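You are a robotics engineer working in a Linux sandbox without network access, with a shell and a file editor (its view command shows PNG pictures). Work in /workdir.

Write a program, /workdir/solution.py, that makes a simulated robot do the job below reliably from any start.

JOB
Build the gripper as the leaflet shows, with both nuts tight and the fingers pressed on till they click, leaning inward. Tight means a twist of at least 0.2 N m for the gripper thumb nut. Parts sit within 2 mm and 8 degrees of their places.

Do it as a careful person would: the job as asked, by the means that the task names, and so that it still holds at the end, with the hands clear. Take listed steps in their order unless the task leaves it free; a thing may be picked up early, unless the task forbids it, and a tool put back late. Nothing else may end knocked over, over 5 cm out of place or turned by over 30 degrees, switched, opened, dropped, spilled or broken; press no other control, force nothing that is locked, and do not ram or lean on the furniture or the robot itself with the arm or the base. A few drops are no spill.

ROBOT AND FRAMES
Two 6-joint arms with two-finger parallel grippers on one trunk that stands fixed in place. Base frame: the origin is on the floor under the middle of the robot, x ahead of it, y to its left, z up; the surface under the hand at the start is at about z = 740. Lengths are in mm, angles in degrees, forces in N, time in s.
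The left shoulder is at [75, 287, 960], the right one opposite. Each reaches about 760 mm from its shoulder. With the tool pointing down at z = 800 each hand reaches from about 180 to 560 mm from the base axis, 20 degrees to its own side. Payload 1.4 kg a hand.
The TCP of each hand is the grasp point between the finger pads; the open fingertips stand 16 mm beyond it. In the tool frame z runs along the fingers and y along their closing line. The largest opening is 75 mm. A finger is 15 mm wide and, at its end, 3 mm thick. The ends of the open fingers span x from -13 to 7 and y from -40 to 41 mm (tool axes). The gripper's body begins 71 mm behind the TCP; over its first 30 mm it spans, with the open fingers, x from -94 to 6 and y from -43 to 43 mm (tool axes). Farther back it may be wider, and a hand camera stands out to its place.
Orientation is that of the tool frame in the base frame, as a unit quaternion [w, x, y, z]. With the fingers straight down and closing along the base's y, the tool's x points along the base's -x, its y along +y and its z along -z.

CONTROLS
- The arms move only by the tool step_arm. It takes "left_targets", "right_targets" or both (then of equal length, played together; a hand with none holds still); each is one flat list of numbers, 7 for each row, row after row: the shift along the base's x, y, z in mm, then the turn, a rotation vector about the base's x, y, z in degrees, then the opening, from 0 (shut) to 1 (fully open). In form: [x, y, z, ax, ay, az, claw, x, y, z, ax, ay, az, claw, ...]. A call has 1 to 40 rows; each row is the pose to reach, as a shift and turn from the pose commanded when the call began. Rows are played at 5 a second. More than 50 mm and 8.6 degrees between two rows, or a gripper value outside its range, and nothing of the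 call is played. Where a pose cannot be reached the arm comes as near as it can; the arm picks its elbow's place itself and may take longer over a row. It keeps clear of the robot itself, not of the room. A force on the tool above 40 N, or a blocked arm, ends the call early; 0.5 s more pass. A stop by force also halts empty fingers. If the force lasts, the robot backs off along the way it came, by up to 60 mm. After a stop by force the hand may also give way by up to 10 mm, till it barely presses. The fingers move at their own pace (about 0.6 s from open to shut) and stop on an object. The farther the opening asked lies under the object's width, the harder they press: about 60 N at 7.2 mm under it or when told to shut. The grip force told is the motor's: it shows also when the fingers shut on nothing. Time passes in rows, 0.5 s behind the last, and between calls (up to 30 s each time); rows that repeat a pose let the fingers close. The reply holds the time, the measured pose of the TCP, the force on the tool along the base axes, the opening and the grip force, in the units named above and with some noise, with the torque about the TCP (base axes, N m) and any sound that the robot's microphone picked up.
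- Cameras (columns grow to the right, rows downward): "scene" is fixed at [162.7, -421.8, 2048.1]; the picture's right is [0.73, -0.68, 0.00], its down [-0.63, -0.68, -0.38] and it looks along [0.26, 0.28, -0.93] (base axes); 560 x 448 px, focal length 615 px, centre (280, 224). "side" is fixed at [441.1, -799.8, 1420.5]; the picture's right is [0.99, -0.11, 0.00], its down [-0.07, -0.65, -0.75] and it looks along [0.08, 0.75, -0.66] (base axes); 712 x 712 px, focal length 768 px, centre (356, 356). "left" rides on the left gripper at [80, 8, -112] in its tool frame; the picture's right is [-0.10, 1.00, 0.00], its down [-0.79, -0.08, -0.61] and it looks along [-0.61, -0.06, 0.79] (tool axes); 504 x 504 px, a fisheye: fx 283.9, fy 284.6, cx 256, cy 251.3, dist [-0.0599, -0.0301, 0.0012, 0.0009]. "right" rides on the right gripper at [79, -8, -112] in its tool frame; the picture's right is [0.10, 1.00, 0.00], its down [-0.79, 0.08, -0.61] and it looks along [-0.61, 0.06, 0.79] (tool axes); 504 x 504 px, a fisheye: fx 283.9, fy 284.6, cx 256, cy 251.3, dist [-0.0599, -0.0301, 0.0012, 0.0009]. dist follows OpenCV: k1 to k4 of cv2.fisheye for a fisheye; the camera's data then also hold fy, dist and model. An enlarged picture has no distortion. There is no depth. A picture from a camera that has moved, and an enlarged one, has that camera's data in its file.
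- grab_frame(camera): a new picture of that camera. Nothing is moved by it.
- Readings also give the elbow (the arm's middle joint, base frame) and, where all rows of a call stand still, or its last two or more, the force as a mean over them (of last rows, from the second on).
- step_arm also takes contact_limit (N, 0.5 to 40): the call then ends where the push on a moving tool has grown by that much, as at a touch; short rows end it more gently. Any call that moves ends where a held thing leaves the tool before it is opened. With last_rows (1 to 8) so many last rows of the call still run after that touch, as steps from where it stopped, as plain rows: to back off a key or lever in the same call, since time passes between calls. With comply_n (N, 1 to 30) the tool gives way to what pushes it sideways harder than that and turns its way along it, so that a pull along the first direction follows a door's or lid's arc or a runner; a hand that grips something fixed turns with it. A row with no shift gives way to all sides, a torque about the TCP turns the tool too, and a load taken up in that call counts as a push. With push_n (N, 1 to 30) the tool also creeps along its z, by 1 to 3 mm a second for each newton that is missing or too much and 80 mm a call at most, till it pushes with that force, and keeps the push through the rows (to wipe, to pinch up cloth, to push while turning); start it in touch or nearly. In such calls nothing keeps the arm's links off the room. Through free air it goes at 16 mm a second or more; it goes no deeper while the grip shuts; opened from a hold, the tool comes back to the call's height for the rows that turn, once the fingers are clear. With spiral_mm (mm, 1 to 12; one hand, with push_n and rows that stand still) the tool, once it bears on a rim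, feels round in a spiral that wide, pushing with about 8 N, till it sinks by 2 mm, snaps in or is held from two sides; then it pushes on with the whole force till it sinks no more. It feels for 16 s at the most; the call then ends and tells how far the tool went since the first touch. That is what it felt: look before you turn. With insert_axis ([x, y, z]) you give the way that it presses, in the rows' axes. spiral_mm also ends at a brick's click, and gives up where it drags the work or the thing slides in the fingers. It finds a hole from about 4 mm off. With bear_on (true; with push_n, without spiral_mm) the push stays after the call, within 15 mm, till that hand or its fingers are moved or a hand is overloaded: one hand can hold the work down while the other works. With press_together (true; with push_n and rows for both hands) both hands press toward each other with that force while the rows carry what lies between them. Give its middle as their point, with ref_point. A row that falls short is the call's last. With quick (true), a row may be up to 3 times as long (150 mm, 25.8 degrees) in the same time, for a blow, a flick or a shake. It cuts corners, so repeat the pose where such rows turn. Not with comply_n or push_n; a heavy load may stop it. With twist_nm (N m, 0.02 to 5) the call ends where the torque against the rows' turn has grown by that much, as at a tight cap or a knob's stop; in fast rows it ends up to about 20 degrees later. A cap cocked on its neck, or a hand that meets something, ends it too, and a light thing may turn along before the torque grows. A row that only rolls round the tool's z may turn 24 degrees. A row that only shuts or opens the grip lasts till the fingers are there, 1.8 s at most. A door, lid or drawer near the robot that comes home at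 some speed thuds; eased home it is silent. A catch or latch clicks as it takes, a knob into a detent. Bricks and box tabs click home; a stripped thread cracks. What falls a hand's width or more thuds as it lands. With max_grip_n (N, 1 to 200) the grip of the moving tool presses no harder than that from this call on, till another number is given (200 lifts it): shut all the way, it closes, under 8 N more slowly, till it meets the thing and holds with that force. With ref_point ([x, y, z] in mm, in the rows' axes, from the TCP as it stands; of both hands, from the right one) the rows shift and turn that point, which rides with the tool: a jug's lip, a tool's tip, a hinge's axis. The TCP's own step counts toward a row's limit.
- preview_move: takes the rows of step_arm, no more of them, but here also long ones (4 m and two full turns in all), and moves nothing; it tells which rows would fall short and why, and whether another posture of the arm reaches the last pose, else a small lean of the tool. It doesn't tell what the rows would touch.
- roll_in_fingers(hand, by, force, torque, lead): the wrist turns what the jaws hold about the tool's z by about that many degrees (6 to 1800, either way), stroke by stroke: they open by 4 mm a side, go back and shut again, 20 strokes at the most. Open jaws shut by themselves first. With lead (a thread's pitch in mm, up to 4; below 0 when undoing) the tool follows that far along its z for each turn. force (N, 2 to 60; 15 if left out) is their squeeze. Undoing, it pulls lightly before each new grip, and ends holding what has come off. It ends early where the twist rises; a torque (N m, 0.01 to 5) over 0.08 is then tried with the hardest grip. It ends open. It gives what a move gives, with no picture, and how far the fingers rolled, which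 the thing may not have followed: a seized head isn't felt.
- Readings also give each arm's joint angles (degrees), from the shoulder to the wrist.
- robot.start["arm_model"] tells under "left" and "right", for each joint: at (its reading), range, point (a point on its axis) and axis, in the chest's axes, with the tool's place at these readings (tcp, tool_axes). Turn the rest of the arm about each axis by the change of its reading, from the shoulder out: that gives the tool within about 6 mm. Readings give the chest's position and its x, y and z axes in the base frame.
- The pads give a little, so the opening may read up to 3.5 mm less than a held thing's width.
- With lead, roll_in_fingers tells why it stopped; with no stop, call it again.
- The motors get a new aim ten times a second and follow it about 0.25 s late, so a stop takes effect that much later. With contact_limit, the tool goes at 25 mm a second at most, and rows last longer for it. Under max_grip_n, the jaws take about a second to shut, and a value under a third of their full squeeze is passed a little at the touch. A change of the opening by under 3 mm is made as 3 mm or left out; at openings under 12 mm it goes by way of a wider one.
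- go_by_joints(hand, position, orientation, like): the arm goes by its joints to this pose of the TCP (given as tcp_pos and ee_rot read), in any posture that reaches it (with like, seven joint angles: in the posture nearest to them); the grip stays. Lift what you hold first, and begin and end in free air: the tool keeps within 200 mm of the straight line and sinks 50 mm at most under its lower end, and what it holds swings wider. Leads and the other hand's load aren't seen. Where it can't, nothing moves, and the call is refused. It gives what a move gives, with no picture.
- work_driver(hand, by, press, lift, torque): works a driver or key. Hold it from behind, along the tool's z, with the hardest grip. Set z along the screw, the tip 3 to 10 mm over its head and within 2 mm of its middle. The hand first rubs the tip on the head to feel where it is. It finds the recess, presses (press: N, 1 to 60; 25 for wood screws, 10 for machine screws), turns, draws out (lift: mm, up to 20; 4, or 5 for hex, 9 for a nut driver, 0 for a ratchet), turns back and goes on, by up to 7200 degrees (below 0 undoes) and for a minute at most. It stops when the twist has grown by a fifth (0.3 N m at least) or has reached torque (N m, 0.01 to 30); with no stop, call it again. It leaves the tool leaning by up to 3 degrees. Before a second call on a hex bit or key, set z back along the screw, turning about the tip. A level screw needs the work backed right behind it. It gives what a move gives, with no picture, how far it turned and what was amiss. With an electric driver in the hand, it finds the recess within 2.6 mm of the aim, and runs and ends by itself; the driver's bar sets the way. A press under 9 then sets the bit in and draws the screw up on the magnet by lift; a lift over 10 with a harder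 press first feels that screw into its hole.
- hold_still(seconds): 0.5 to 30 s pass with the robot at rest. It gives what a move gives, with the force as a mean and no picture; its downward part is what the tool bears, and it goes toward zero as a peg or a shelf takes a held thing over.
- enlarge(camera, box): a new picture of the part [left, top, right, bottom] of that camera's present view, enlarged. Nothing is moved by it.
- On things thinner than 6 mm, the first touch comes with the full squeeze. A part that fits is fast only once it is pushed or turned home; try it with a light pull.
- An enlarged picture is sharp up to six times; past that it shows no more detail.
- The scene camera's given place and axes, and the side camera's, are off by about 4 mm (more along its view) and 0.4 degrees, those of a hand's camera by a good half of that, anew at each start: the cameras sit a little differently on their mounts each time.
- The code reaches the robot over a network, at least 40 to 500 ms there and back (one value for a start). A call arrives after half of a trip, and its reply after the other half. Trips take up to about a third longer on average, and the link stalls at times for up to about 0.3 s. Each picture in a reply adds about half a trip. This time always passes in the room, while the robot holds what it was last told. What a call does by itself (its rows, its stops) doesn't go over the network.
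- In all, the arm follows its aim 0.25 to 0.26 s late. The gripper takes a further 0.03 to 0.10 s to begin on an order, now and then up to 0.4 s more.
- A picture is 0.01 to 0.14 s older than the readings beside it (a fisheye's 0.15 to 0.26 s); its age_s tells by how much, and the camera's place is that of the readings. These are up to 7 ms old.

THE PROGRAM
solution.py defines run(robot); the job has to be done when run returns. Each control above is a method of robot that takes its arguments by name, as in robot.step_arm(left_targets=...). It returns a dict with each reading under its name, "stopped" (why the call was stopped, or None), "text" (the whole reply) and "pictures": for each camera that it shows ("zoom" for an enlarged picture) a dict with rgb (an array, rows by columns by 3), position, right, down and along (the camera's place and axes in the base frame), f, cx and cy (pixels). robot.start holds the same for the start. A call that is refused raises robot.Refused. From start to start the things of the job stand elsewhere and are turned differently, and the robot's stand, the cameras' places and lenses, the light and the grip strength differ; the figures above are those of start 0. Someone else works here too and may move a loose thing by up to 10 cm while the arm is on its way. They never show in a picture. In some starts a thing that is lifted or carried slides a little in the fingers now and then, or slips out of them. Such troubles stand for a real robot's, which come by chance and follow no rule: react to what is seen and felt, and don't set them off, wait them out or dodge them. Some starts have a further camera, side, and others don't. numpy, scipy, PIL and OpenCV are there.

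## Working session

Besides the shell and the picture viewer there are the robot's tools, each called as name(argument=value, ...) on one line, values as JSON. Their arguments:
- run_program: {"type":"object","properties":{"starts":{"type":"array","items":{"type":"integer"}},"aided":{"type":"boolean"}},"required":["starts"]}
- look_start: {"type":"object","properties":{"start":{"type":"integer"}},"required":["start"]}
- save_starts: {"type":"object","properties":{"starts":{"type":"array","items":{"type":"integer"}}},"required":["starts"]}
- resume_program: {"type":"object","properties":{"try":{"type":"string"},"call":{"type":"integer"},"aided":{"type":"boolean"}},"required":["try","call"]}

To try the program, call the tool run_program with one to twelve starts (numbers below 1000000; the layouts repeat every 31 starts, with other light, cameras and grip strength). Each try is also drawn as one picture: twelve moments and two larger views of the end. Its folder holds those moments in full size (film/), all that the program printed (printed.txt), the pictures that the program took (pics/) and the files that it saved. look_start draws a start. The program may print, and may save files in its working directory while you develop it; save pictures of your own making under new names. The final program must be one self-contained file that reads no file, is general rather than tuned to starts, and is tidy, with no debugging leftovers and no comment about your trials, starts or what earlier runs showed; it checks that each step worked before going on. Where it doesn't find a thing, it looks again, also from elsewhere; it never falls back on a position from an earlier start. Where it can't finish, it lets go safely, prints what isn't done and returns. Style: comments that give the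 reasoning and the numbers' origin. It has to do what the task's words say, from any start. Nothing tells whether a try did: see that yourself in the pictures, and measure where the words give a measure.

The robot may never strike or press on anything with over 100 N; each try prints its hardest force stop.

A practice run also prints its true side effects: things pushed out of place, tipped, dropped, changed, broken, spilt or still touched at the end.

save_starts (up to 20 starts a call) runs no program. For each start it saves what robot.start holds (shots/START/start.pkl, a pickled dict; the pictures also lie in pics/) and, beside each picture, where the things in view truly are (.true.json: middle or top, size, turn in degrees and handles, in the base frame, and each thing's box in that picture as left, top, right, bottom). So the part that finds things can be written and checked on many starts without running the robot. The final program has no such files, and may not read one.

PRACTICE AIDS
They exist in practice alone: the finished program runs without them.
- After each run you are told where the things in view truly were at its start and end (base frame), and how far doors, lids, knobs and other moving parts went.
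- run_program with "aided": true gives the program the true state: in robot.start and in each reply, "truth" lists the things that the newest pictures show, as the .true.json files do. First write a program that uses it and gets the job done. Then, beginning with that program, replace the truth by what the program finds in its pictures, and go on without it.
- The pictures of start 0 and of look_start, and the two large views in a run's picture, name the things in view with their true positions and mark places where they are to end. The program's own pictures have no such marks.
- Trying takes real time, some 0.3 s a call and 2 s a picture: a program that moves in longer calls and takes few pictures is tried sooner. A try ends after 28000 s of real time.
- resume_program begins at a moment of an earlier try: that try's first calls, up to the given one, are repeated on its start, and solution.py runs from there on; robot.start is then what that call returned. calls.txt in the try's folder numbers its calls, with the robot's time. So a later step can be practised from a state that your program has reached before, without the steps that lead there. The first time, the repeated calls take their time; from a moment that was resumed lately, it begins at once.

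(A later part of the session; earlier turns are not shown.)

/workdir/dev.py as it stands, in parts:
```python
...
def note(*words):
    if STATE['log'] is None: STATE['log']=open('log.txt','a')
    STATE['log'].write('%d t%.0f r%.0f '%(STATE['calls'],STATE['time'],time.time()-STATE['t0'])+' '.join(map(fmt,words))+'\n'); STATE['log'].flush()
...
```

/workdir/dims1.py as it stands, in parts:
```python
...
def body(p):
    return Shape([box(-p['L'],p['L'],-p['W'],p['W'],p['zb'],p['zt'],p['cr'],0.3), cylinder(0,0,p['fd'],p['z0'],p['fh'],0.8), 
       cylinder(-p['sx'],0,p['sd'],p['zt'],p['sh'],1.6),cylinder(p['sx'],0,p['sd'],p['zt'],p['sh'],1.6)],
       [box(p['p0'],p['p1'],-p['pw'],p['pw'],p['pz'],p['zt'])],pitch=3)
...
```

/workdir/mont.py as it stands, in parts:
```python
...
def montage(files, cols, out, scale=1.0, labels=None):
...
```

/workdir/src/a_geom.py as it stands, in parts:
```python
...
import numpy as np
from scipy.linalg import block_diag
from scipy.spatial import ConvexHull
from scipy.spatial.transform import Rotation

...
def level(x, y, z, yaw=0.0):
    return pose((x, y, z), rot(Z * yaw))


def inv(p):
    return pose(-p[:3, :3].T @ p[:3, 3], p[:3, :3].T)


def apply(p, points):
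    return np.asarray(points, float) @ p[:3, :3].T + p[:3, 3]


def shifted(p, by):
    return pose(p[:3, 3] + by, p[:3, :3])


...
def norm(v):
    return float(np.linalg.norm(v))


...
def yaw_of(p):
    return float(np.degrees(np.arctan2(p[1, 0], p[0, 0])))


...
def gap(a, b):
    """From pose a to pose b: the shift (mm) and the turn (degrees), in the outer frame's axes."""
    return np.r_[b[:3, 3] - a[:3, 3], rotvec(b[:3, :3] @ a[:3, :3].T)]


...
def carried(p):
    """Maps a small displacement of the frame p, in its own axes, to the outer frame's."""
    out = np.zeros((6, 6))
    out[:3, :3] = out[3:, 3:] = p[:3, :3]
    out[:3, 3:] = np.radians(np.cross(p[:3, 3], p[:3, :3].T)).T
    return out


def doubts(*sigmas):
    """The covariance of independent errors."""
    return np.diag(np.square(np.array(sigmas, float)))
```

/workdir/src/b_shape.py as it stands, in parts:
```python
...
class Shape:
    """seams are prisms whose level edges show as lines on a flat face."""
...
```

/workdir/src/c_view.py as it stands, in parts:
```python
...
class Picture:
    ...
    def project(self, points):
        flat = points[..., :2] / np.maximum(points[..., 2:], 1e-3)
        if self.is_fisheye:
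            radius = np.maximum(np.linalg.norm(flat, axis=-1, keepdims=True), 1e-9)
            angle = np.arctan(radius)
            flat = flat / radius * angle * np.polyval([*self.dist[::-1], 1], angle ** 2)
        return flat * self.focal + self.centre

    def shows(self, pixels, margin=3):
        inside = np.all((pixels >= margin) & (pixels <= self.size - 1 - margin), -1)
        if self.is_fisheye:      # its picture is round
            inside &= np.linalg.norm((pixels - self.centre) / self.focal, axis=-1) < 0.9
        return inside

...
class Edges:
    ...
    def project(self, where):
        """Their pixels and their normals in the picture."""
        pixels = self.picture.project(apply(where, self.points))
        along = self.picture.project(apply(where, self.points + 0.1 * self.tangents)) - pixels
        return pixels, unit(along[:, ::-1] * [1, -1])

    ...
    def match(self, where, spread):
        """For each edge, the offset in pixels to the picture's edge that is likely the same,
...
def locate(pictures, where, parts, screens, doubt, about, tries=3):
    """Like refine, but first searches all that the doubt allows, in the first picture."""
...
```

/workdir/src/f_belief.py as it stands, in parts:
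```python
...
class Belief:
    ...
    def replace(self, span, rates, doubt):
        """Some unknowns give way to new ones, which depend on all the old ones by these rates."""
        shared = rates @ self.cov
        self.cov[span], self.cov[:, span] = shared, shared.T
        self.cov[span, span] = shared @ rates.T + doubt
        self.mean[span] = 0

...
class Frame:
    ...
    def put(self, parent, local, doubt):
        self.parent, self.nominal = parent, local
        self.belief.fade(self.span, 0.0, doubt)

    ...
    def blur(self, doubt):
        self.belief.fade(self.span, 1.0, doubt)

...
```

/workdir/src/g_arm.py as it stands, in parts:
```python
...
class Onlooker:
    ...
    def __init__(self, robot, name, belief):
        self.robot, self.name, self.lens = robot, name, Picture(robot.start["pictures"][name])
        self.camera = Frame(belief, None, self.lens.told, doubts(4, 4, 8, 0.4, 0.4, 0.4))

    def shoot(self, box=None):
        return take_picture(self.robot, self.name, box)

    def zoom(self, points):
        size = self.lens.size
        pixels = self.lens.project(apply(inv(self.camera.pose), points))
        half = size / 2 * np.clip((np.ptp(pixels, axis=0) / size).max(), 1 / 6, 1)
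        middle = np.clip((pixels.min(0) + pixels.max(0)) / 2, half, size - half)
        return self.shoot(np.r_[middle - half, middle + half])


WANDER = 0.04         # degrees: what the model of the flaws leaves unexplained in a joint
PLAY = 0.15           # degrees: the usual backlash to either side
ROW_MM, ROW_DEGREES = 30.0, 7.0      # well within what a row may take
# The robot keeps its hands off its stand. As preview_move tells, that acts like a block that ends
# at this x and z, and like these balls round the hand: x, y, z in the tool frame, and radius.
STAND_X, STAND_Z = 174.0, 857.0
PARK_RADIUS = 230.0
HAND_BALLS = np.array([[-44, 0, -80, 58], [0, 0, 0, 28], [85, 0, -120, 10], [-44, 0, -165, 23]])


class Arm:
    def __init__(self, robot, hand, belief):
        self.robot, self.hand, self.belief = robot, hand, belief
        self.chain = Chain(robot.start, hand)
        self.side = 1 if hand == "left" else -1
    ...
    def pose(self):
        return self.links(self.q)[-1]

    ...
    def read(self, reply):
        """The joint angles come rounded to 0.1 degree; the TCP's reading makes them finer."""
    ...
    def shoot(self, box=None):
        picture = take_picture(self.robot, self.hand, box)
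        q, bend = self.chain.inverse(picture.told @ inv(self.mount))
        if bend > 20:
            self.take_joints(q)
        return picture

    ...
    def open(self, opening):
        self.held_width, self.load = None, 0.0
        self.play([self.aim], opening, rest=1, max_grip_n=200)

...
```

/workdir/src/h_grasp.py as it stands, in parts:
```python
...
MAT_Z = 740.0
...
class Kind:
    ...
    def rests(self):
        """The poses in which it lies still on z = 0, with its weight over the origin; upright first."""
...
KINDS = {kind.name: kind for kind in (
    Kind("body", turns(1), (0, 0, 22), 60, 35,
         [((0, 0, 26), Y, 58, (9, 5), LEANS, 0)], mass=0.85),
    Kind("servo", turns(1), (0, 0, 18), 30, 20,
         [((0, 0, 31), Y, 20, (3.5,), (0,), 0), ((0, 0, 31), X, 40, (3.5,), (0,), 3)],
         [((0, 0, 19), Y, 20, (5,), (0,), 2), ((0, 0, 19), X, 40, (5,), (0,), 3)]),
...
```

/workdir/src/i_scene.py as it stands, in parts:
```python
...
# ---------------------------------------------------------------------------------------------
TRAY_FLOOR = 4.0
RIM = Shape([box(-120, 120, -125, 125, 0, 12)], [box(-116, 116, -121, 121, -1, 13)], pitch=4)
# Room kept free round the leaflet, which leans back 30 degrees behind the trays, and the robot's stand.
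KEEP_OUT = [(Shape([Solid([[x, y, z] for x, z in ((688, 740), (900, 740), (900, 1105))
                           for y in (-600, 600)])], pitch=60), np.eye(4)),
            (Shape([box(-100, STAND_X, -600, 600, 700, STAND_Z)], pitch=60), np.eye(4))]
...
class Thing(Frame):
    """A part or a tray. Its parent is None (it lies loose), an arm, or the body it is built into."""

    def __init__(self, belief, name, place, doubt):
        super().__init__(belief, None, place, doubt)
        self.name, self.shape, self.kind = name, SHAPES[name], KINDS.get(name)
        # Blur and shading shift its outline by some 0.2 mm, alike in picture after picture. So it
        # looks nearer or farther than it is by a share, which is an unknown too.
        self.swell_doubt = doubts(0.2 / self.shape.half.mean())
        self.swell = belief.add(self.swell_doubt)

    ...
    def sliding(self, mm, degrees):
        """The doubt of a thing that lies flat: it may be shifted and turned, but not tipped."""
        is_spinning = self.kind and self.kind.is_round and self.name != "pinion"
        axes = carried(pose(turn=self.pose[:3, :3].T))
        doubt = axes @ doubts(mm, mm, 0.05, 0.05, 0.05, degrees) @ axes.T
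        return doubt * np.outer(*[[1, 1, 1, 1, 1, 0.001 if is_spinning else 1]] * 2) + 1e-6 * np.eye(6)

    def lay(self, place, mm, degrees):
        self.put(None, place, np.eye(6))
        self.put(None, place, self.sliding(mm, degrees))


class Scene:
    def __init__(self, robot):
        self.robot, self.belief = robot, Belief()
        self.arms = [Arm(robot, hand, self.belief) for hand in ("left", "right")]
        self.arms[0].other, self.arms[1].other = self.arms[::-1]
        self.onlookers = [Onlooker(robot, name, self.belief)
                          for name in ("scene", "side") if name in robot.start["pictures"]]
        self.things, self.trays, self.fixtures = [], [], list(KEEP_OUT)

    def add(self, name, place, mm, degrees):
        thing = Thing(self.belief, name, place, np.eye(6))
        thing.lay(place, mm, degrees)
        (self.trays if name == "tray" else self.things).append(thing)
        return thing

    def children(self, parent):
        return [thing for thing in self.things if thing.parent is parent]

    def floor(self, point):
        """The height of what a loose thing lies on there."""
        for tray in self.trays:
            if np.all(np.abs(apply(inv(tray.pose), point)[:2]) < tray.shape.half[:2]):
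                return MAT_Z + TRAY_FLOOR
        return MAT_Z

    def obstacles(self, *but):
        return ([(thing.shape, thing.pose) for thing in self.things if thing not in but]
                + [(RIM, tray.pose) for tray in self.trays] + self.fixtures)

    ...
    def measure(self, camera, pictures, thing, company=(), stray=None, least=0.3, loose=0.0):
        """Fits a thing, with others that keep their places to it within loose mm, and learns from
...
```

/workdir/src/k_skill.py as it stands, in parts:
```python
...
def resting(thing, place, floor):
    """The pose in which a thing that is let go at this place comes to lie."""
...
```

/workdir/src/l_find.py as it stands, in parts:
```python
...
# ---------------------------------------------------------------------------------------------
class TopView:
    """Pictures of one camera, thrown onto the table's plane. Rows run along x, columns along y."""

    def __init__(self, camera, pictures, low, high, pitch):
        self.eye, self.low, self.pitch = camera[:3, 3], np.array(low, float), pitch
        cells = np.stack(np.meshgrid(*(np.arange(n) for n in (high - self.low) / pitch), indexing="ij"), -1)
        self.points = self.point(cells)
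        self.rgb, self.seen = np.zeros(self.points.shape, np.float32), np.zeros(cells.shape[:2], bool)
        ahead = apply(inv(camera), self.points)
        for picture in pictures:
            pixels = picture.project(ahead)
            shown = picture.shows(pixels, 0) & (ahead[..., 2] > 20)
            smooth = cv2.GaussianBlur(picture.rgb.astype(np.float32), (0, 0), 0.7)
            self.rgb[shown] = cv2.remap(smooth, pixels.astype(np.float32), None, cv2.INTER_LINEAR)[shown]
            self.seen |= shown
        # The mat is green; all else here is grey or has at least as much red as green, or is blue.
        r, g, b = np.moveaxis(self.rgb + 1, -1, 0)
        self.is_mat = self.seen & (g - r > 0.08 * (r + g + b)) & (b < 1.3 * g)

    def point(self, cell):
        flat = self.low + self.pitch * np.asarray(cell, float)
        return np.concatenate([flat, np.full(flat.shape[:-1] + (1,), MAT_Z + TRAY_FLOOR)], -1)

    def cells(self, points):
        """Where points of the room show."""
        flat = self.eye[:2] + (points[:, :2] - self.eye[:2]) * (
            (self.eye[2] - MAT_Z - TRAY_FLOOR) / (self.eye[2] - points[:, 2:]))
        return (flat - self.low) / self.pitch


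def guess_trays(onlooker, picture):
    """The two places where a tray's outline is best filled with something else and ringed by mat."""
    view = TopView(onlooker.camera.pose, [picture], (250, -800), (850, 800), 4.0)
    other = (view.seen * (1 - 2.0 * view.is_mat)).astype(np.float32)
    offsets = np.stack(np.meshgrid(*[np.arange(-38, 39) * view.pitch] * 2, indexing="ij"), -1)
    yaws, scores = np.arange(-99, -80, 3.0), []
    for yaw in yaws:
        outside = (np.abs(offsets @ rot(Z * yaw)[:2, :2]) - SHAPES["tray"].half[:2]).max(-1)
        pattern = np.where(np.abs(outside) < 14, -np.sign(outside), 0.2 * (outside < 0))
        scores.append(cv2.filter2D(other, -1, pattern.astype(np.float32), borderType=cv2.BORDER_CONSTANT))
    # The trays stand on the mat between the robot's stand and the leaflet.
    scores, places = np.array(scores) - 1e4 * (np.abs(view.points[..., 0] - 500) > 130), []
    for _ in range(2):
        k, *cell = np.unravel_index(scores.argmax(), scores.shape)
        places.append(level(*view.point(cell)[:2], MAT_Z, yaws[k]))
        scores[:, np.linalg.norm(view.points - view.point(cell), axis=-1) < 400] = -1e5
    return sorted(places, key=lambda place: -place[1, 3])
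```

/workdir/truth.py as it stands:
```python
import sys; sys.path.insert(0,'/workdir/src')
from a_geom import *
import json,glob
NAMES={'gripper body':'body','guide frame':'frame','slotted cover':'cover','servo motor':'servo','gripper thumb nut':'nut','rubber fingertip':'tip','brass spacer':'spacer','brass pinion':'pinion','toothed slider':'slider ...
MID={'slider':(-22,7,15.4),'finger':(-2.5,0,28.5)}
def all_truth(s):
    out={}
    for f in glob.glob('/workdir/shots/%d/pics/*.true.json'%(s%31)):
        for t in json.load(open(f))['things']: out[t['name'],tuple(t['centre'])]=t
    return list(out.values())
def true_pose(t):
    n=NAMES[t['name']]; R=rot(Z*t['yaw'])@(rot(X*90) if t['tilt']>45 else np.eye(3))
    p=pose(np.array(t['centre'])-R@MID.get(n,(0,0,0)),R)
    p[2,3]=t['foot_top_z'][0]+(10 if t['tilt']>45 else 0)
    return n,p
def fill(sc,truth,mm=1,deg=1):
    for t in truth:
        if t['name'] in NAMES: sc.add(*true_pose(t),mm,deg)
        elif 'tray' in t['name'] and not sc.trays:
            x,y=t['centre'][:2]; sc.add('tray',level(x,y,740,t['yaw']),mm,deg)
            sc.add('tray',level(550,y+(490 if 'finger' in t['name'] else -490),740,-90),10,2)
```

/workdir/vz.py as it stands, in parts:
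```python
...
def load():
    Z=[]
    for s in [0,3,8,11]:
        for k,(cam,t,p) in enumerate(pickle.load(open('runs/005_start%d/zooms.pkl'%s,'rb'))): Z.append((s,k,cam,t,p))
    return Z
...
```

```bash
cd /workdir; python - <<'E'
import re
p='src/a_geom.py'; s=open(p).read()
s=s.replace("from scipy.linalg import block_diag\n","from scipy.linalg import block_diag\nfrom scipy.optimize import linear_sum_assignment\n")
open(p,'w').write(s)

p='src/i_scene.py'; s=open(p).read()
s=s.replace('''# Room kept free round''','''# In the right tray the cover lies on two rails, 8 mm over the floor.
RAILS_Y, RAILS_HIGH = 72.0, 8.0
RAILS = Shape([box(x - 3, x + 3, RAILS_Y - 27, RAILS_Y + 27, 4, 4 + RAILS_HIGH) for x in (-50, 50)], pitch=4)
# Room kept free round''')
s=s.replace('''        self.things, self.trays, self.fixtures = [], [], list(KEEP_OUT)

    def add(self, name, place, mm, degrees):
        thing = Thing(self.belief, name, place, np.eye(6))
        thing.lay(place, mm, degrees)
        (self.trays if name == "tray" else self.things).append(thing)
        return thing
''','''        self.trays, self.fixtures = [Thing(self.belief, "tray") for _ in range(2)], list(KEEP_OUT)
        self.kit = [Thing(self.belief, name) for name, count in KIT.items() for _ in range(count)]
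        self.body = self.kit[0]

    @property
    def things(self):
        """The parts whose places are known."""
        return [thing for thing in self.kit if not thing.is_lost]

    @property
    def lost(self):
        return [thing for thing in self.kit if thing.is_lost]
''')
s=s.replace('''    def __init__(self, belief, name, place, doubt):
        super().__init__(belief, None, place, doubt)
        self.name, self.shape, self.kind = name, SHAPES[name], KINDS.get(name)
''','''    def __init__(self, belief, name):
        super().__init__(belief, None, np.eye(4), np.eye(6))
        self.name, self.shape, self.kind = name, SHAPES[name], KINDS.get(name)
        self.is_lost = True
''')
s=s.replace('''        self.put(None, place, self.sliding(mm, degrees))
''','''        self.put(None, place, self.sliding(mm, degrees))
        self.is_lost = False
''')
s=s.replace('''    def floor(self, point):
        """The height of what a loose thing lies on there."""
        for tray in self.trays:
''','''    def floor(self, point, name=None):
        """The height of what a loose thing lies on there."""
        if name == "cover" and norm(apply(inv(self.trays[1].pose), point)[:2] - [0, RAILS_Y]) < 30:
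            return MAT_Z + TRAY_FLOOR + RAILS_HIGH
        for tray in self.trays:
''')
s=s.replace('''                + [(RIM, tray.pose) for tray in self.trays] + self.fixtures)''','''                + [(RIM, tray.pose) for tray in self.trays] + [(RAILS, self.trays[1].pose)] + self.fixtures)''')
s=s.replace('''TRAY_FLOOR = 4.0
''','''KIT = {"body": 1, "servo": 1, "spacer": 2, "frame": 1, "pinion": 1, "slider": 2, "cover": 1, "nut": 2,
       "finger": 2, "tip": 2}
TRAY_FLOOR = 4.0
''')
open(p,'w').write(s)

p='src/g_arm.py'; s=open(p).read()
s=s.replace('''        return self.shoot(np.r_[middle - half, middle + half])


WANDER''','''        return self.shoot(np.r_[middle - half, middle + half])

    def tiles(self, points):
        """Pictures that together show these points with some 1.5 pixels to the mm."""
        ahead = apply(inv(self.camera.pose), points)
        pixels = self.lens.project(ahead)
        pixels = pixels[self.lens.shows(pixels, 0)]
        size = self.lens.size / np.clip(1.5 * np.median(ahead[:, 2]) / self.lens.focal[0], 1, 6)
        first = np.minimum(pixels.min(0), self.lens.size - size)
        last = np.maximum(pixels.max(0) - size, first)
        counts = np.ceil((last - first) / (0.94 * size)).astype(int) + 1
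        corners = np.array(list(product(*map(np.linspace, first, last, counts))))
        return [self.shoot(np.r_[corner, corner + size]) for corner in corners
                if np.all((pixels >= corner) & (pixels <= corner + size), 1).any()]


WANDER''')
open(p,'w').write(s)

p='truth.py'; s=open(p).read()
s=s[:s.index('def fill')]+'''def fill(sc,truth,mm=1,deg=1):
    out=[]
    for t in truth:
        if t['name'] in NAMES:
            n,p=true_pose(t); th=[k for k in sc.lost if k.name==n][0]; th.lay(p,mm,deg); out.append(th)
        elif 'tray' in t['name']:
            x,y=t['centre'][:2]; k=int('finger' in t['name']); sc.trays[k].lay(level(x,y,740,t['yaw']),mm,deg)
            sc.trays[1-k].lay(level(550,y+(490 if k else -490),740,-90),10,2)
    return out
'''
open(p,'w').write(s)

p='src/l_find.py'; s=open(p).read()
s=s.replace("shown = picture.shows(pixels, 0)","shown = picture.shows(pixels, 2)")
s=s.replace('''        return (flat - self.low) / self.pitch

''','''        return (flat - self.low) / self.pitch

    def outline(self, parts, first=(0, 0), size=None):
        """The cells that some (shape, pose) cover, in the whole view or in a window of it."""
        covered = np.zeros(self.seen.shape if size is None else size, np.uint8)
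        for shape, place in parts:
            for solid in shape.solids:
                corners = apply(place, solid.corners)
                corners[:, 2] = np.minimum(corners[:, 2], self.eye[2] - 10)
                cells = np.round(16 * (self.cells(corners) - first)[:, ::-1]).astype(np.int32)
                cv2.fillConvexPoly(covered, cv2.convexHull(cells), 1, shift=4)
        return covered > 0

    def paint(self, trays):
        """Sorts the cells by colour. Colours are taken as logarithms and against the trays' beige,
        which takes out the light and the camera's cast; the limits lie between the clusters that
        the parts form in enlarged pictures."""
        r, g, b = np.moveaxis(np.log(self.rgb + 8), -1, 0)
        colours = np.stack([r - g, b - g, (r + g + b) / 3], -1)
        in_tray = self.seen & self.outline([(tray.shape, tray.pose) for tray in trays])
        colours -= np.median(colours[self.is_mat], 0) - MAT_COLOUR
        is_beige = in_tray & (np.abs(colours[..., :2]).max(-1) < 0.06)
        if is_beige.sum() > 2000:
            colours[..., :2] -= np.median(colours[is_beige], 0)[:2]
        red, blue, bright = np.moveaxis(colours, -1, 0)
        is_mat = (red < -0.22) & (blue < 0.3)
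        greyness = blue + 0.3 * red      # nil for beige, for the mat and for blends of the two
        is_plain = self.seen & (is_mat | is_beige & (greyness < 0.02))
        shade = [cv2.blur((v * is_plain).astype(np.float32), (121, 121))
                 for v in (bright - MAT_COLOUR[2] * is_mat, 1)]
        bright = bright - shade[0] / np.maximum(shade[1], 0.05)
        rules = {"blue": blue > 0.3,
                 "bare": is_mat,
                 "brass": (blue < -0.2) & (red < -0.55 * blue),
                 "orange": (blue < -0.2) & (red < -1.8 * blue),
                 "dark": (red > 0.15) | (bright < -0.55) & (greyness > 0.03),
                 "light": (greyness > 0.035) | (bright > 0.17) | ~in_tray}
        self.paints = np.select([~self.seen, *rules.values()], ["", *rules], "bare")

''')
s=s.replace('''class TopView:''','''MAT_COLOUR = np.array([-0.41, 0.12, -0.31])      # red, blue and brightness, as TopView.paint has them
PAINTS = {"body": "light", "servo": "dark", "spacer": "brass", "frame": "blue", "pinion": "brass",
          "slider": "light", "cover": "dark", "nut": "brass", "finger": "light", "tip": "orange"}


class TopView:''')
s+='''


def with_children(scene, thing, place):
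    """The shapes of a thing and of what is built into it, were it at that place."""
    return [(thing.shape, place)] + [(t.shape, place @ t.local) for t in scene.children(thing)]


def outline_matches(scene, view, thing, patch):
    """The ways in which the thing may lie in a patch of cells, as (score, pose), best first. The
    score is near 1 where its outline is filled with its colour and has none of that round it."""
    colours = [PAINTS[t.name] for t in (thing, *scene.children(thing))]
    cells = np.argwhere(patch)
    middle = view.point(cells.mean(0))
    middle[2] = MAT_Z + TRAY_FLOOR
    reach = int(2 * thing.shape.radius / view.pitch) + 30
    first, last = cells.min(0) - reach, cells.max(0) + reach + 1
    paints = np.pad(view.paints, reach)[first[0] + reach:last[0] + reach, first[1] + reach:last[1] + reach]
    own, bare = np.isin(paints, colours).astype(np.float32), paints == "bare"
    in_patch = np.pad(patch, reach)[first[0] + reach:last[0] + reach, first[1] + reach:last[1] + reach]
    found = []
    for number, rest in enumerate(thing.kind.rests[:1] if thing is scene.body else thing.kind.rests):
        period = 360 / sum((rest @ alike @ inv(rest))[2, 2] > 0.99 for alike in thing.kind.alike)
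        step = np.clip(200 / thing.shape.radius, 3, 7.5)
        ring = []
        for yaw in np.arange(0, period, step)[:1 if period < 20 else None]:
            place = level(*middle, yaw) @ rest
            parts = with_children(scene, thing, place)
            spread = view.cells(np.vstack([apply(at, shape.corners) for shape, at in parts]))
            corner = np.floor(spread.min(0)).astype(int) - 5
            inside = view.outline(parts, corner, np.ptp(spread, axis=0).astype(int) + 12).astype(np.float32)
            if not 0.35 * inside.sum() < len(cells) < 6 * inside.sum() or np.any(inside.shape > last - first):
                continue
            around = cv2.dilate(inside, np.ones((9, 9))) - cv2.dilate(inside, np.ones((3, 3)))
            sums = [cv2.matchTemplate(np.float32(cell_values), pattern, cv2.TM_CCORR) / inside.sum()
                    for cell_values, pattern in ((own - 0.6 * bare, inside), (own, around), (in_patch, inside))]
            scores = sums[0] - 0.7 * sums[1] - (sums[2] < 0.3)
            best = np.array(np.unravel_index(scores.argmax(), scores.shape))
            # The higher a part reaches, the more its outline moves when it does.
            high = apply(place, thing.shape.middle)[2] - middle[2]
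            shift = (first + best - corner) * view.pitch * (1 - high / (view.eye[2] - middle[2]))
            place = shifted(place, np.r_[shift, 0])
            floor = scene.floor(apply(place, thing.shape.middle), thing.name)
            place = shifted(place, (floor - middle[2]) * (view.eye - middle) / (view.eye[2] - middle[2]))
            ring.append((scores.max() - 0.04 * (number > 0), place))
        found += [match for k, match in enumerate(ring)
                  if match[0] >= max(ring[k - 1][0], ring[(k + 1) % len(ring)][0])]
    return sorted(found, key=lambda match: -match[0])


def sliding_doubt(place, mm, degrees):
    axes = carried(pose(turn=place[:3, :3].T))
    return axes @ doubts(mm, mm, 0.3, 0.3, 0.3, degrees) @ axes.T


def examine(scene, viewer, view, things, patch):
    """What a patch may be. Tells an enlarged picture of it, and for some names (merit, pose)."""
    matches = [(score, thing, place) for thing in things
               for score, place in outline_matches(scene, view, thing, patch)[:6]]
    matches = sorted((match for match in matches if match[0] > 0.3), key=lambda match: -match[0])
    if not matches:
        return None, {}
    top, thing, place = matches[0]
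    middle, radius = apply(place, thing.shape.middle), thing.shape.radius
    picture = viewer.zoom(middle + (radius + 12) * np.vstack([np.eye(3), -np.eye(3)]))
    merits = {}
    for score, thing, place in matches[:10]:
        if score > top - 0.3 and norm(apply(place, thing.shape.middle) - middle) < radius:
            fit = locate([picture], inv(viewer.camera.pose) @ place, with_children(scene, thing, np.eye(4)),
                         [], sliding_doubt(place, 2, 4), thing.shape.middle)
            note("    hyp", thing.name, score, fit.quality, fit.count, place[:3, 3], place[2, :3], yaw_of(place))
            merit = fit.quality + 0.4 * score
            if fit.quality > 0.4 and merit > merits.get(thing.name, (0.7,))[0]:
                merits[thing.name] = merit, viewer.camera.pose @ fit.where
    return picture, merits


def search(scene, viewer, view):
    """Looks for the lost parts among the patches of colour that no known thing accounts for."""
    def blank(parts, grow):
        view.paints[cv2.dilate(np.uint8(view.outline(parts)), np.ones((2 * grow + 1,) * 2)) > 0] = ""

    view.paint(scene.trays)
    blank([(t.shape, t.pose) for t in scene.things if not (t.parent and t.parent.is_lost)], 2)
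    lost, sites = scene.lost, []
    for colour in ("light", "dark", "blue", "orange", "brass"):
        things = {thing.name: thing for thing in lost if PAINTS[thing.name] == colour}
        colours = [PAINTS[t.name] for t in scene.children(scene.body) if colour == "light" and scene.body.is_lost]
        tried = np.zeros(view.seen.shape, bool)
        for _ in range(12 if things else 0):
            left = np.uint8(np.isin(view.paints, [colour] + colours) & ~tried)
            left = cv2.morphologyEx(cv2.morphologyEx(left, cv2.MORPH_CLOSE, np.ones((2, 2))), cv2.MORPH_OPEN, np.ones((3, 3)))
            count, labels, stats, _ = cv2.connectedComponentsWithStats(left)
            areas = stats[1:, cv2.CC_STAT_AREA] * view.pitch ** 2
            if count < 2 or areas.max() < 70:
                break
            patch = labels == areas.argmax() + 1
            note("  patch", colour, areas.max(), view.point(np.argwhere(patch).mean(0)))
            picture, merits = examine(scene, viewer, view, things.values(), patch)
            if merits:
                sites.append((picture, merits))
                name = max(merits, key=lambda name: merits[name][0])
                blank(with_children(scene, things[name], merits[name][1]), 2)
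            else:
                tried |= patch
    worth = np.array([[merits.get(thing.name, (0,))[0] for _, merits in sites] for thing in lost])
    for row, column in zip(*linear_sum_assignment(worth, maximize=True)) if sites else ():
        if worth[row, column]:
            thing, (picture, merits) = lost[row], sites[column]
            place = merits[thing.name][1]
            thing.lay(resting(thing, place, scene.floor(apply(place, thing.shape.middle), thing.name)), 15, 4)
            scene.measure(viewer.camera, [picture], thing, scene.children(thing))
'''
open(p,'w').write(s)
E
cat > t12.py <<'E'
from dev import *
import dev
from mont import montage
dev.overlay=lambda *a,**k:None
S=[int(a) for a in sys.argv[1:]] or [1,2,34,68,107,23,150,215,267,306]
class R: pass
COL={'':(0,0,0),'bare':(60,60,60),'blue':(255,0,0),'brass':(0,255,255),'orange':(0,128,255),'dark':(120,0,120),'light':(255,255,255)}
ims=[]
for s in S:
    d=pickle.load(open('runs/024_start%d/data.pkl'%s,'rb')); t0=time.time(); note('START',s)
    r=R(); r.start=d['start']; sc=Scene(r); o=sc.onlookers[0]
    def zoom(points):
        c=apply(inv(o.camera.pose),points.mean(0)[None])
        return min(d['zooms'],key=lambda z:norm(z.project(c)[0]-z.size/2))
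    o.zoom=zoom
    for t,p in zip(sc.trays,guess_trays(o,d['wide'])):
        t.lay(p,10,3); f=sc.measure(o.camera,[d['wide']],t); 
    y0=(d['trays'][0][1,3]+d['trays'][1][1,3])/2
    v=TopView(o.camera.pose,[d['wide']]+d['tiles'],(220,y0-520),np.array((700,y0+520)),1.0)
    v.paint(sc.trays); im=np.zeros(v.rgb.shape,np.uint8)
    for k,c in COL.items(): im[v.paints==k]=c
    ims.append(im[::-1,::-1])
    search(sc,o,v)
    T=[TR.true_pose(t) for t in TR.all_truth(d['layout']) if t['name'] in TR.NAMES]
    out=[]
    for t in sc.things:
        p=min((p for n,p in T if n==t.name),key=lambda p:norm(p[:3,3]-t.pose[:3,3]))
        g=min((gap(p@a,t.pose) for a in t.kind.alike),key=lambda g:norm(g[3:])); out.append((t.name,g))
    m=np.median([g[:2] for _,g in out],0)
    print(s,'%.0fs'%(time.time()-t0),'lost',[t.name for t in sc.lost],'off',m,' '.join('%s %.0f/%.0f'%(n[:3],norm(g[:2]-m),norm(g[3:])) for n,g in out))
montage(ims,2,'pics/m.png',0.8,S)
E
rm -f log.txt; python t12.py
```

```text
1 17s lost ['cover'] off [0.57 4.83] bod 1/0 ser 0/0 spa 1/6 spa 0/0 fra 0/0 pin 0/0 sli 0/0 sli 0/0 nut 1/0 nut 0/1 fin 1/0 fin 0/0 tip 0/0 tip 0/1
2 17s lost ['cover'] off [-1.94  1.12] bod 1/0 ser 1/0 spa 2/7 spa 2/6 fra 2/0 pin 1/0 sli 1/0 sli 2/0 nut 2/1 nut 2/2 fin 2/1 fin 2/0 tip 1/0 tip 1/0
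34 19s lost ['cover'] off [ 2.21 -1.14] bod 0/0 ser 0/0 spa 2/7 spa 1/3 fra 2/0 pin 1/0 sli 2/0 sli 1/0 nut 1/6 nut 1/4 fin 1/0 fin 1/0 tip 1/0 tip 0/1
68 21s lost ['cover'] off [2.05 1.12] bod 0/0 ser 0/0 spa 1/6 spa 1/2 fra 1/0 pin 1/0 sli 1/0 sli 1/0 nut 3/2 nut 3/0 fin 2/0 fin 2/0 tip 2/1 tip 2/0
107 15s lost [] off [-2.11 -1.82] bod 0/0 ser 0/0 spa 1/6 spa 1/5 fra 1/0 pin 1/0 sli 1/0 sli 1/0 cov 0/180 nut 0/1 nut 0/0 fin 1/1 fin 1/0 tip 0/0 tip 0/1
23 20s lost ['slider'] off [ 3.2  -3.58] bod 0/0 ser 1/0 spa 1/0 spa 1/0 fra 1/0 pin 1/0 sli 1/1 cov 2/0 nut 1/1 nut 2/4 fin 1/1 fin 1/0 tip 2/1 tip 17/90
150 16s lost [] off [-0.14 -2.55] bod 1/0 ser 1/0 spa 2/4 spa 2/6 fra 1/0 pin 1/0 sli 1/0 sli 1/0 cov 2/0 nut 1/4 nut 1/7 fin 1/1 fin 1/0 tip 1/0 tip 1/0
215 16s lost [] off [1.05 0.61] bod 0/0 ser 1/1 spa 1/5 spa 1/1 fra 1/0 pin 1/0 sli 0/0 sli 1/0 cov 2/0 nut 2/0 nut 2/0 fin 2/0 fin 2/1 tip 1/0 tip 1/0
267 15s lost ['cover'] off [-9.86  1.83] bod 0/0 ser 0/1 spa 1/7 spa 0/1 fra 0/0 pin 0/0 sli 0/0 sli 0/0 nut 1/2 nut 2/6 fin 1/1 fin 1/0 tip 1/0 tip 1/0
306 16s lost ['cover', 'finger'] off [-0.87 -8.6 ] bod 1/0 ser 0/1 spa 2/4 spa 2/7 fra 1/0 pin 1/0 sli 0/1 sli 1/0 nut 2/0 nut 2/5 fin 2/0 tip 3/1 tip 5/2
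```

```bash
cd /workdir; sed 's/^0 t0 r[0-9]* //' log.txt | awk '/START/{s=$2} s==1||s==23||s==306' | grep -v "  m[0-9]" | cut -c1-130 | awk '/patch/{n=0} {n++; if(n<=4) print}'
```

```text
START 1
  patch light 10639.00 [474.97 -121.67 744.00]
    hyp body 0.89 0.68 392 [470.89 -116.75 739.70] [0.00 0.00 1.00] 105.00
    hyp body 0.89 0.77 392 [470.89 -116.75 739.70] [0.00 0.00 1.00] -75.00
  patch light 914.00 [457.04 -296.07 744.00]
    hyp finger 0.68 0.23 263 [452.09 -294.17 744.00] [0.00 0.00 1.00] -19.64
    hyp finger 0.64 0.21 248 [449.05 -300.92 744.00] [0.00 0.00 1.00] -75.34
    hyp finger 0.61 0.21 253 [451.17 -300.34 744.00] [0.00 0.00 1.00] -50.58
  patch light 854.00 [533.90 -312.25 744.00]
    hyp finger 0.60 0.20 265 [531.78 -307.24 744.00] [0.00 0.00 1.00] -112.47
    hyp finger 0.46 0.58 294 [551.69 -312.78 754.00] [0.00 1.00 0.00] -93.90
    hyp finger 0.46 0.26 216 [538.72 -308.73 744.00] [0.00 0.00 1.00] -50.58
  patch light 785.00 [490.17 168.76 744.00]
    hyp slider 0.58 0.72 288 [474.60 149.59 744.00] [0.00 0.00 1.00] -88.53
    hyp finger 0.43 0.48 185 [484.42 154.18 744.00] [0.00 0.00 1.00] 0.00
    hyp finger 0.43 0.42 192 [482.01 142.82 754.00] [0.00 1.00 0.00] 179.46
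  patch light 769.00 [490.39 79.30 744.00]
    hyp slider 0.59 0.70 305 [474.82 61.12 744.00] [0.00 0.00 1.00] -88.53
    hyp finger 0.44 0.36 170 [483.67 65.69 744.00] [0.00 0.00 1.00] 0.00
    hyp finger 0.41 0.39 175 [482.23 54.36 754.00] [0.00 1.00 0.00] 179.46
  patch light 641.00 [656.21 -246.10 744.00]
    hyp finger 0.64 0.07 273 [649.82 -240.18 744.00] [0.00 0.00 1.00] -38.21
    hyp finger 0.51 0.14 267 [650.18 -240.95 744.00] [0.00 0.00 1.00] 24.75
    hyp finger 0.49 0.10 255 [647.70 -237.23 744.00] [0.00 0.00 1.00] 43.32
  patch light 193.00 [489.57 -244.12 744.00]
  patch dark 8161.00 [628.80 -343.40 744.00]
    hyp servo 0.83 0.16 224 [622.95 -280.06 744.00] [0.00 0.00 1.00] 0.00
    hyp servo 0.82 0.13 224 [622.95 -280.06 744.00] [0.00 0.00 1.00] -179.20
    hyp servo 0.77 0.22 193 [606.96 -278.65 784.90] [0.52 0.00 -0.86] 12.46
  patch dark 1027.00 [552.09 87.25 744.00]
    hyp servo 0.72 0.83 174 [547.22 85.30 744.00] [0.00 0.00 1.00] -91.72
    hyp servo 0.71 0.71 167 [546.24 85.30 744.00] [0.00 0.00 1.00] 87.48
    hyp servo 0.58 0.52 122 [548.57 103.13 764.00] [-1.00 0.00 0.00] -97.55
  patch blue 9772.00 [623.73 153.12 744.00]
    hyp frame 0.97 0.83 398 [619.76 151.13 744.00] [0.00 0.00 1.00] 90.00
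    hyp frame 0.93 0.78 260 [619.76 151.13 760.50] [-0.00 0.00 -1.00] -90.00
    hyp frame 0.85 0.35 240 [615.76 150.20 773.00] [0.00 1.00 0.00] 90.00
  patch orange 524.00 [481.99 -349.03 744.00]
    hyp tip 0.80 0.70 128 [478.04 -344.09 744.00] [0.00 0.00 1.00] 97.50
    hyp tip 0.76 0.52 170 [478.04 -344.09 770.00] [-0.00 0.00 -1.00] -82.50
    hyp tip 0.61 0.43 132 [493.89 -343.24 754.50] [0.00 1.00 0.00] -82.50
  patch orange 490.00 [545.96 -237.72 744.00]
    hyp tip 0.83 0.65 138 [542.01 -234.76 744.00] [0.00 0.00 1.00] 15.00
    hyp tip 0.79 0.51 181 [542.01 -234.76 770.00] [-0.00 0.00 -1.00] -165.00
    hyp tip 0.68 0.55 140 [545.62 -247.29 754.50] [0.00 1.00 0.00] -165.00
  patch brass 670.00 [571.26 -407.34 744.00]
    hyp nut 0.92 0.71 97 [567.28 -403.36 744.00] [0.00 0.00 1.00] 0.00
    hyp nut 0.90 0.35 114 [561.45 -395.07 756.69] [-1.00 0.00 0.00] -52.50
    hyp nut 0.89 0.39 103 [571.31 -410.32 756.69] [-1.00 0.00 0.00] 120.00
  patch brass 661.00 [526.74 -398.43 744.00]
    hyp nut 0.92 0.72 97 [523.76 -395.45 744.00] [0.00 0.00 1.00] 0.00
    hyp nut 0.89 0.34 112 [516.94 -386.15 756.69] [-1.00 0.00 0.00] -52.50
    hyp nut 0.88 0.40 101 [529.44 -400.13 756.69] [-1.00 0.00 0.00] 135.00
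  patch brass 538.00 [550.09 137.14 744.00]
    hyp pinion 0.84 0.77 181 [548.10 136.14 744.00] [0.00 0.00 1.00] 0.00
    hyp nut 0.80 0.35 88 [546.12 135.15 744.00] [0.00 0.00 1.00] 0.00
    hyp nut 0.79 0.34 104 [537.42 133.09 756.69] [-1.00 0.00 0.00] 15.00
  patch brass 226.00 [549.27 233.03 744.00]
    hyp spacer 0.67 0.43 63 [550.53 226.80 752.04] [-1.00 0.00 0.00] 135.00
    hyp spacer 0.66 0.68 83 [546.28 231.04 744.00] [0.00 0.00 1.00] 0.00
    hyp spacer 0.66 0.44 66 [548.59 225.50 752.04] [-1.00 0.00 0.00] 112.50
  patch brass 213.00 [480.58 233.06 744.00]
    hyp spacer 0.62 0.68 72 [478.59 231.07 744.00] [0.00 0.00 1.00] 0.00
    hyp spacer 0.60 0.46 68 [480.61 225.88 752.04] [-1.00 0.00 0.00] 120.00
    hyp spacer 0.59 0.40 75 [482.80 228.08 752.04] [-1.00 0.00 0.00] 150.00
  patch light 13663.00 [560.78 13.30 744.00]
    hyp body 0.88 0.67 417 [546.78 14.23 739.70] [0.00 0.00 1.00] 102.00
    hyp body 0.88 0.75 417 [546.78 14.23 739.70] [0.00 0.00 1.00] -78.00
  patch light 1095.00 [520.21 -193.34 744.00]
    hyp slider 0.63 0.30 602 [493.75 -201.56 744.00] [0.00 0.00 1.00] -116.23
    hyp finger 0.58 0.60 305 [498.34 -211.17 754.00] [0.00 1.00 0.00] 160.90
    hyp finger 0.52 0.36 320 [494.29 -206.83 759.50] [-0.94 0.00 -0.35] -130.49
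  patch light 1032.00 [585.90 -167.80 744.00]
    hyp finger 0.72 0.40 275 [568.35 -160.51 744.00] [0.00 0.00 1.00] 55.70
    hyp finger 0.67 0.64 321 [554.09 -150.84 754.00] [0.00 1.00 0.00] 61.88
    hyp finger 0.57 0.33 285 [562.83 -154.68 754.00] [0.00 -1.00 0.00] -137.22
  patch light 983.00 [656.95 230.10 744.00]
  patch light 720.00 [500.12 175.75 744.00]
    hyp slider 0.30 0.65 557 [480.67 153.68 744.00] [0.00 0.00 1.00] -88.53
  patch light 697.00 [500.00 265.66 744.00]
  patch light 564.00 [593.83 243.68 744.00]
  patch light 168.00 [694.00 -331.50 744.00]
  patch light 141.00 [688.00 270.00 744.00]
  patch light 102.00 [688.00 315.50 744.00]
  patch light 75.00 [635.00 -376.00 744.00]
  patch dark 9262.00 [643.76 -255.82 744.00]
    hyp cover 0.89 0.70 335 [633.01 -251.93 752.00] [0.00 0.00 1.00] 90.00
    hyp servo 0.86 0.24 220 [634.15 -325.12 754.00] [0.00 1.00 0.00] -179.20
    hyp cover 0.85 0.71 335 [633.01 -251.93 757.80] [-0.00 0.00 -1.00] -90.00
  patch dark 1441.00 [559.26 168.69 744.00]
    hyp servo 0.62 0.81 225 [548.64 165.79 744.00] [0.00 0.00 1.00] 169.13
    hyp servo 0.61 0.73 221 [548.64 164.83 744.00] [0.00 0.00 1.00] -10.07
    hyp servo 0.60 0.46 191 [529.52 163.65 784.90] [0.52 0.00 -0.86] -5.04
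  patch blue 11226.00 [632.43 246.67 744.00]
    hyp frame 0.96 0.85 384 [624.52 241.73 744.00] [0.00 0.00 1.00] 90.00
    hyp frame 0.92 0.80 264 [624.52 241.73 760.50] [-0.00 0.00 -1.00] -90.00
    hyp frame 0.87 0.27 260 [597.56 236.10 773.00] [0.00 1.00 0.00] 90.00
  patch orange 677.00 [492.93 -239.24 744.00]
    hyp tip 0.83 0.63 128 [483.10 -235.31 744.00] [0.00 0.00 1.00] 22.50
    hyp tip 0.79 0.55 168 [483.10 -235.31 770.00] [-0.00 0.00 -1.00] -157.50
    hyp tip 0.78 0.66 128 [483.10 -235.31 744.00] [0.00 0.00 1.00] 7.50
  patch orange 586.00 [497.55 -352.46 744.00]
    hyp tip 0.88 0.77 125 [487.72 -346.57 744.00] [0.00 0.00 1.00] 52.50
    hyp tip 0.84 0.57 208 [487.72 -346.57 770.00] [-0.00 0.00 -1.00] -127.50
    hyp tip 0.82 0.80 174 [499.78 -356.06 754.50] [0.00 1.00 0.00] -127.50
  patch brass 765.00 [562.99 -330.42 744.00]
    hyp nut 0.93 0.75 95 [555.06 -327.45 744.00] [0.00 0.00 1.00] 0.00
    hyp nut 0.91 0.46 118 [544.26 -320.52 756.69] [-1.00 0.00 0.00] -30.00
    hyp nut 0.91 0.55 94 [560.55 -328.57 756.69] [-1.00 0.00 0.00] 157.50
  patch brass 748.00 [514.14 -298.17 744.00]
    hyp nut 0.93 0.75 96 [507.20 -295.20 744.00] [0.00 0.00 1.00] 0.00
    hyp nut 0.92 0.39 117 [496.98 -288.39 756.69] [-1.00 0.00 0.00] -37.50
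    hyp nut 0.92 0.49 95 [512.22 -298.24 756.69] [-1.00 0.00 0.00] 150.00
  patch brass 634.00 [550.12 262.89 744.00]
    hyp nut 0.80 0.52 114 [535.31 250.07 756.69] [-1.00 0.00 0.00] 60.00
    hyp nut 0.80 0.53 97 [545.16 264.33 756.69] [-1.00 0.00 0.00] -127.50
    hyp nut 0.80 0.55 96 [549.20 259.02 756.69] [-1.00 0.00 0.00] -172.50
  patch brass 341.00 [555.33 325.62 744.00]
    hyp spacer 0.88 0.63 66 [552.05 316.90 752.04] [-1.00 0.00 0.00] 127.50
    hyp spacer 0.88 0.67 66 [550.70 315.13 752.04] [-1.00 0.00 0.00] 112.50
    hyp spacer 0.75 0.83 76 [550.37 322.65 744.00] [0.00 0.00 1.00] 0.00
  patch brass 337.00 [486.28 325.51 744.00]
    hyp spacer 0.89 0.64 73 [484.00 316.79 752.04] [-1.00 0.00 0.00] 127.50
    hyp spacer 0.89 0.65 70 [482.64 316.01 752.04] [-1.00 0.00 0.00] 112.50
    hyp spacer 0.79 0.83 78 [480.33 321.54 744.00] [0.00 0.00 1.00] 0.00
  patch light 11001.00 [569.07 -2.45 744.00]
    hyp body 0.90 0.62 430 [563.50 -2.80 739.70] [0.00 0.00 1.00] 69.00
    hyp body 0.90 0.53 422 [563.50 -2.80 739.70] [0.00 0.00 1.00] -111.00
  patch light 840.00 [466.05 -202.71 744.00]
    hyp finger 0.68 0.58 332 [479.96 -212.92 754.00] [0.00 1.00 0.00] -118.65
    hyp finger 0.68 0.25 253 [469.91 -206.98 744.00] [0.00 0.00 1.00] -50.58
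    hyp finger 0.65 0.36 289 [461.90 -201.83 744.00] [0.00 0.00 1.00] -137.22
  patch light 828.00 [463.32 156.75 744.00]
    hyp slider 0.60 0.65 279 [462.71 135.58 744.00] [0.00 0.00 1.00] -44.20
    hyp finger 0.43 0.35 184 [464.49 141.98 744.00] [0.00 0.00 1.00] -44.39
    hyp slider 0.41 0.30 298 [477.14 148.69 754.18] [0.41 0.91 -0.00] -46.46
  patch light 802.00 [489.72 250.07 744.00]
    hyp slider 0.54 0.58 497 [475.13 231.89 744.00] [0.00 0.00 1.00] -88.53
    hyp finger 0.43 0.36 191 [480.47 236.46 744.00] [0.00 0.00 1.00] 80.45
    hyp finger 0.42 0.29 177 [483.52 234.07 744.00] [0.00 0.00 1.00] 30.94
  patch light 515.00 [553.38 -190.08 744.00]
    hyp finger 0.62 0.33 277 [548.89 -187.88 744.00] [0.00 0.00 1.00] -62.96
    hyp finger 0.36 0.30 263 [549.56 -188.13 744.00] [0.00 0.00 1.00] 0.00
    hyp finger 0.33 0.26 288 [549.22 -184.67 744.00] [0.00 0.00 1.00] 55.70
  patch dark 8108.00 [627.21 -254.53 744.00]
    hyp servo 0.87 0.31 223 [619.39 -307.27 744.00] [0.00 0.00 1.00] -179.20
    hyp servo 0.86 0.29 223 [619.39 -308.24 744.00] [0.00 0.00 1.00] 0.00
    hyp servo 0.82 0.28 207 [598.40 -306.58 764.00] [-1.00 0.00 0.00] 0.00
  patch dark 1032.00 [539.77 159.14 744.00]
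    hyp servo 0.67 0.73 206 [533.91 155.23 744.00] [0.00 0.00 1.00] -103.39
    hyp servo 0.66 0.64 206 [533.91 155.23 744.00] [0.00 0.00 1.00] 75.82
    hyp servo 0.59 0.36 194 [527.72 139.28 764.00] [-1.00 0.00 0.00] 69.99
  patch blue 9421.00 [622.34 235.45 744.00]
    hyp frame 0.92 0.63 396 [618.37 232.47 744.00] [0.00 0.00 1.00] 90.00
    hyp frame 0.88 0.57 277 [618.37 232.47 760.50] [-0.00 0.00 -1.00] -90.00
    hyp frame 0.83 0.36 257 [613.39 231.55 773.00] [0.00 1.00 0.00] 90.00
  patch orange 502.00 [576.92 -307.06 744.00]
    hyp tip 0.77 0.65 128 [571.98 -303.11 744.00] [0.00 0.00 1.00] 7.50
    hyp tip 0.75 0.65 128 [571.98 -303.11 744.00] [0.00 0.00 1.00] 172.50
    hyp tip 0.73 0.53 179 [571.98 -303.11 770.00] [-0.00 0.00 -1.00] -172.50
  patch orange 450.00 [563.40 -149.66 744.00]
    hyp tip 0.77 0.59 128 [558.46 -147.69 744.00] [0.00 0.00 1.00] 172.50
    hyp tip 0.74 0.48 128 [558.46 -147.69 744.00] [0.00 0.00 1.00] 150.00
    hyp tip 0.73 0.51 181 [558.46 -147.69 770.00] [-0.00 0.00 -1.00] -7.50
  patch brass 602.00 [487.91 -299.55 744.00]
    hyp nut 0.85 0.29 103 [491.29 -301.45 756.69] [-1.00 0.00 0.00] 142.50
    hyp nut 0.85 0.71 98 [484.93 -297.56 744.00] [0.00 0.00 1.00] 0.00
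    hyp pinion 0.84 0.30 232 [485.92 -298.55 744.00] [0.00 0.00 1.00] 7.50
  patch brass 581.00 [510.00 -159.57 744.00]
    hyp nut 0.85 0.72 97 [507.02 -158.58 744.00] [0.00 0.00 1.00] 0.00
    hyp pinion 0.83 0.31 243 [508.01 -159.57 744.00] [0.00 0.00 1.00] 15.00
    hyp nut 0.82 0.49 118 [508.02 -159.57 758.00] [-0.00 0.00 -1.00] 180.00
  patch brass 537.00 [548.79 232.71 744.00]
    hyp nut 0.85 0.38 105 [551.76 234.74 756.69] [-1.00 0.00 0.00] -150.00
    hyp nut 0.84 0.41 110 [536.45 226.69 756.69] [-1.00 0.00 0.00] 22.50
    hyp nut 0.83 0.40 111 [538.19 224.09 756.69] [-1.00 0.00 0.00] 45.00
  patch brass 236.00 [548.92 313.95 744.00]
    hyp spacer 0.73 0.47 73 [548.24 305.43 752.04] [-1.00 0.00 0.00] 112.50
    hyp spacer 0.71 0.42 72 [551.14 307.97 752.04] [-1.00 0.00 0.00] 150.00
    hyp spacer 0.68 0.37 73 [545.16 305.02 752.04] [-1.00 0.00 0.00] 82.50
  patch brass 223.00 [481.43 314.22 744.00]
    hyp spacer 0.71 0.44 66 [482.69 306.99 752.04] [-1.00 0.00 0.00] 135.00
    hyp spacer 0.66 0.38 67 [480.01 305.44 752.04] [-1.00 0.00 0.00] 105.00
    hyp spacer 0.64 0.37 69 [472.45 311.24 752.04] [-1.00 0.00 0.00] 0.00
```

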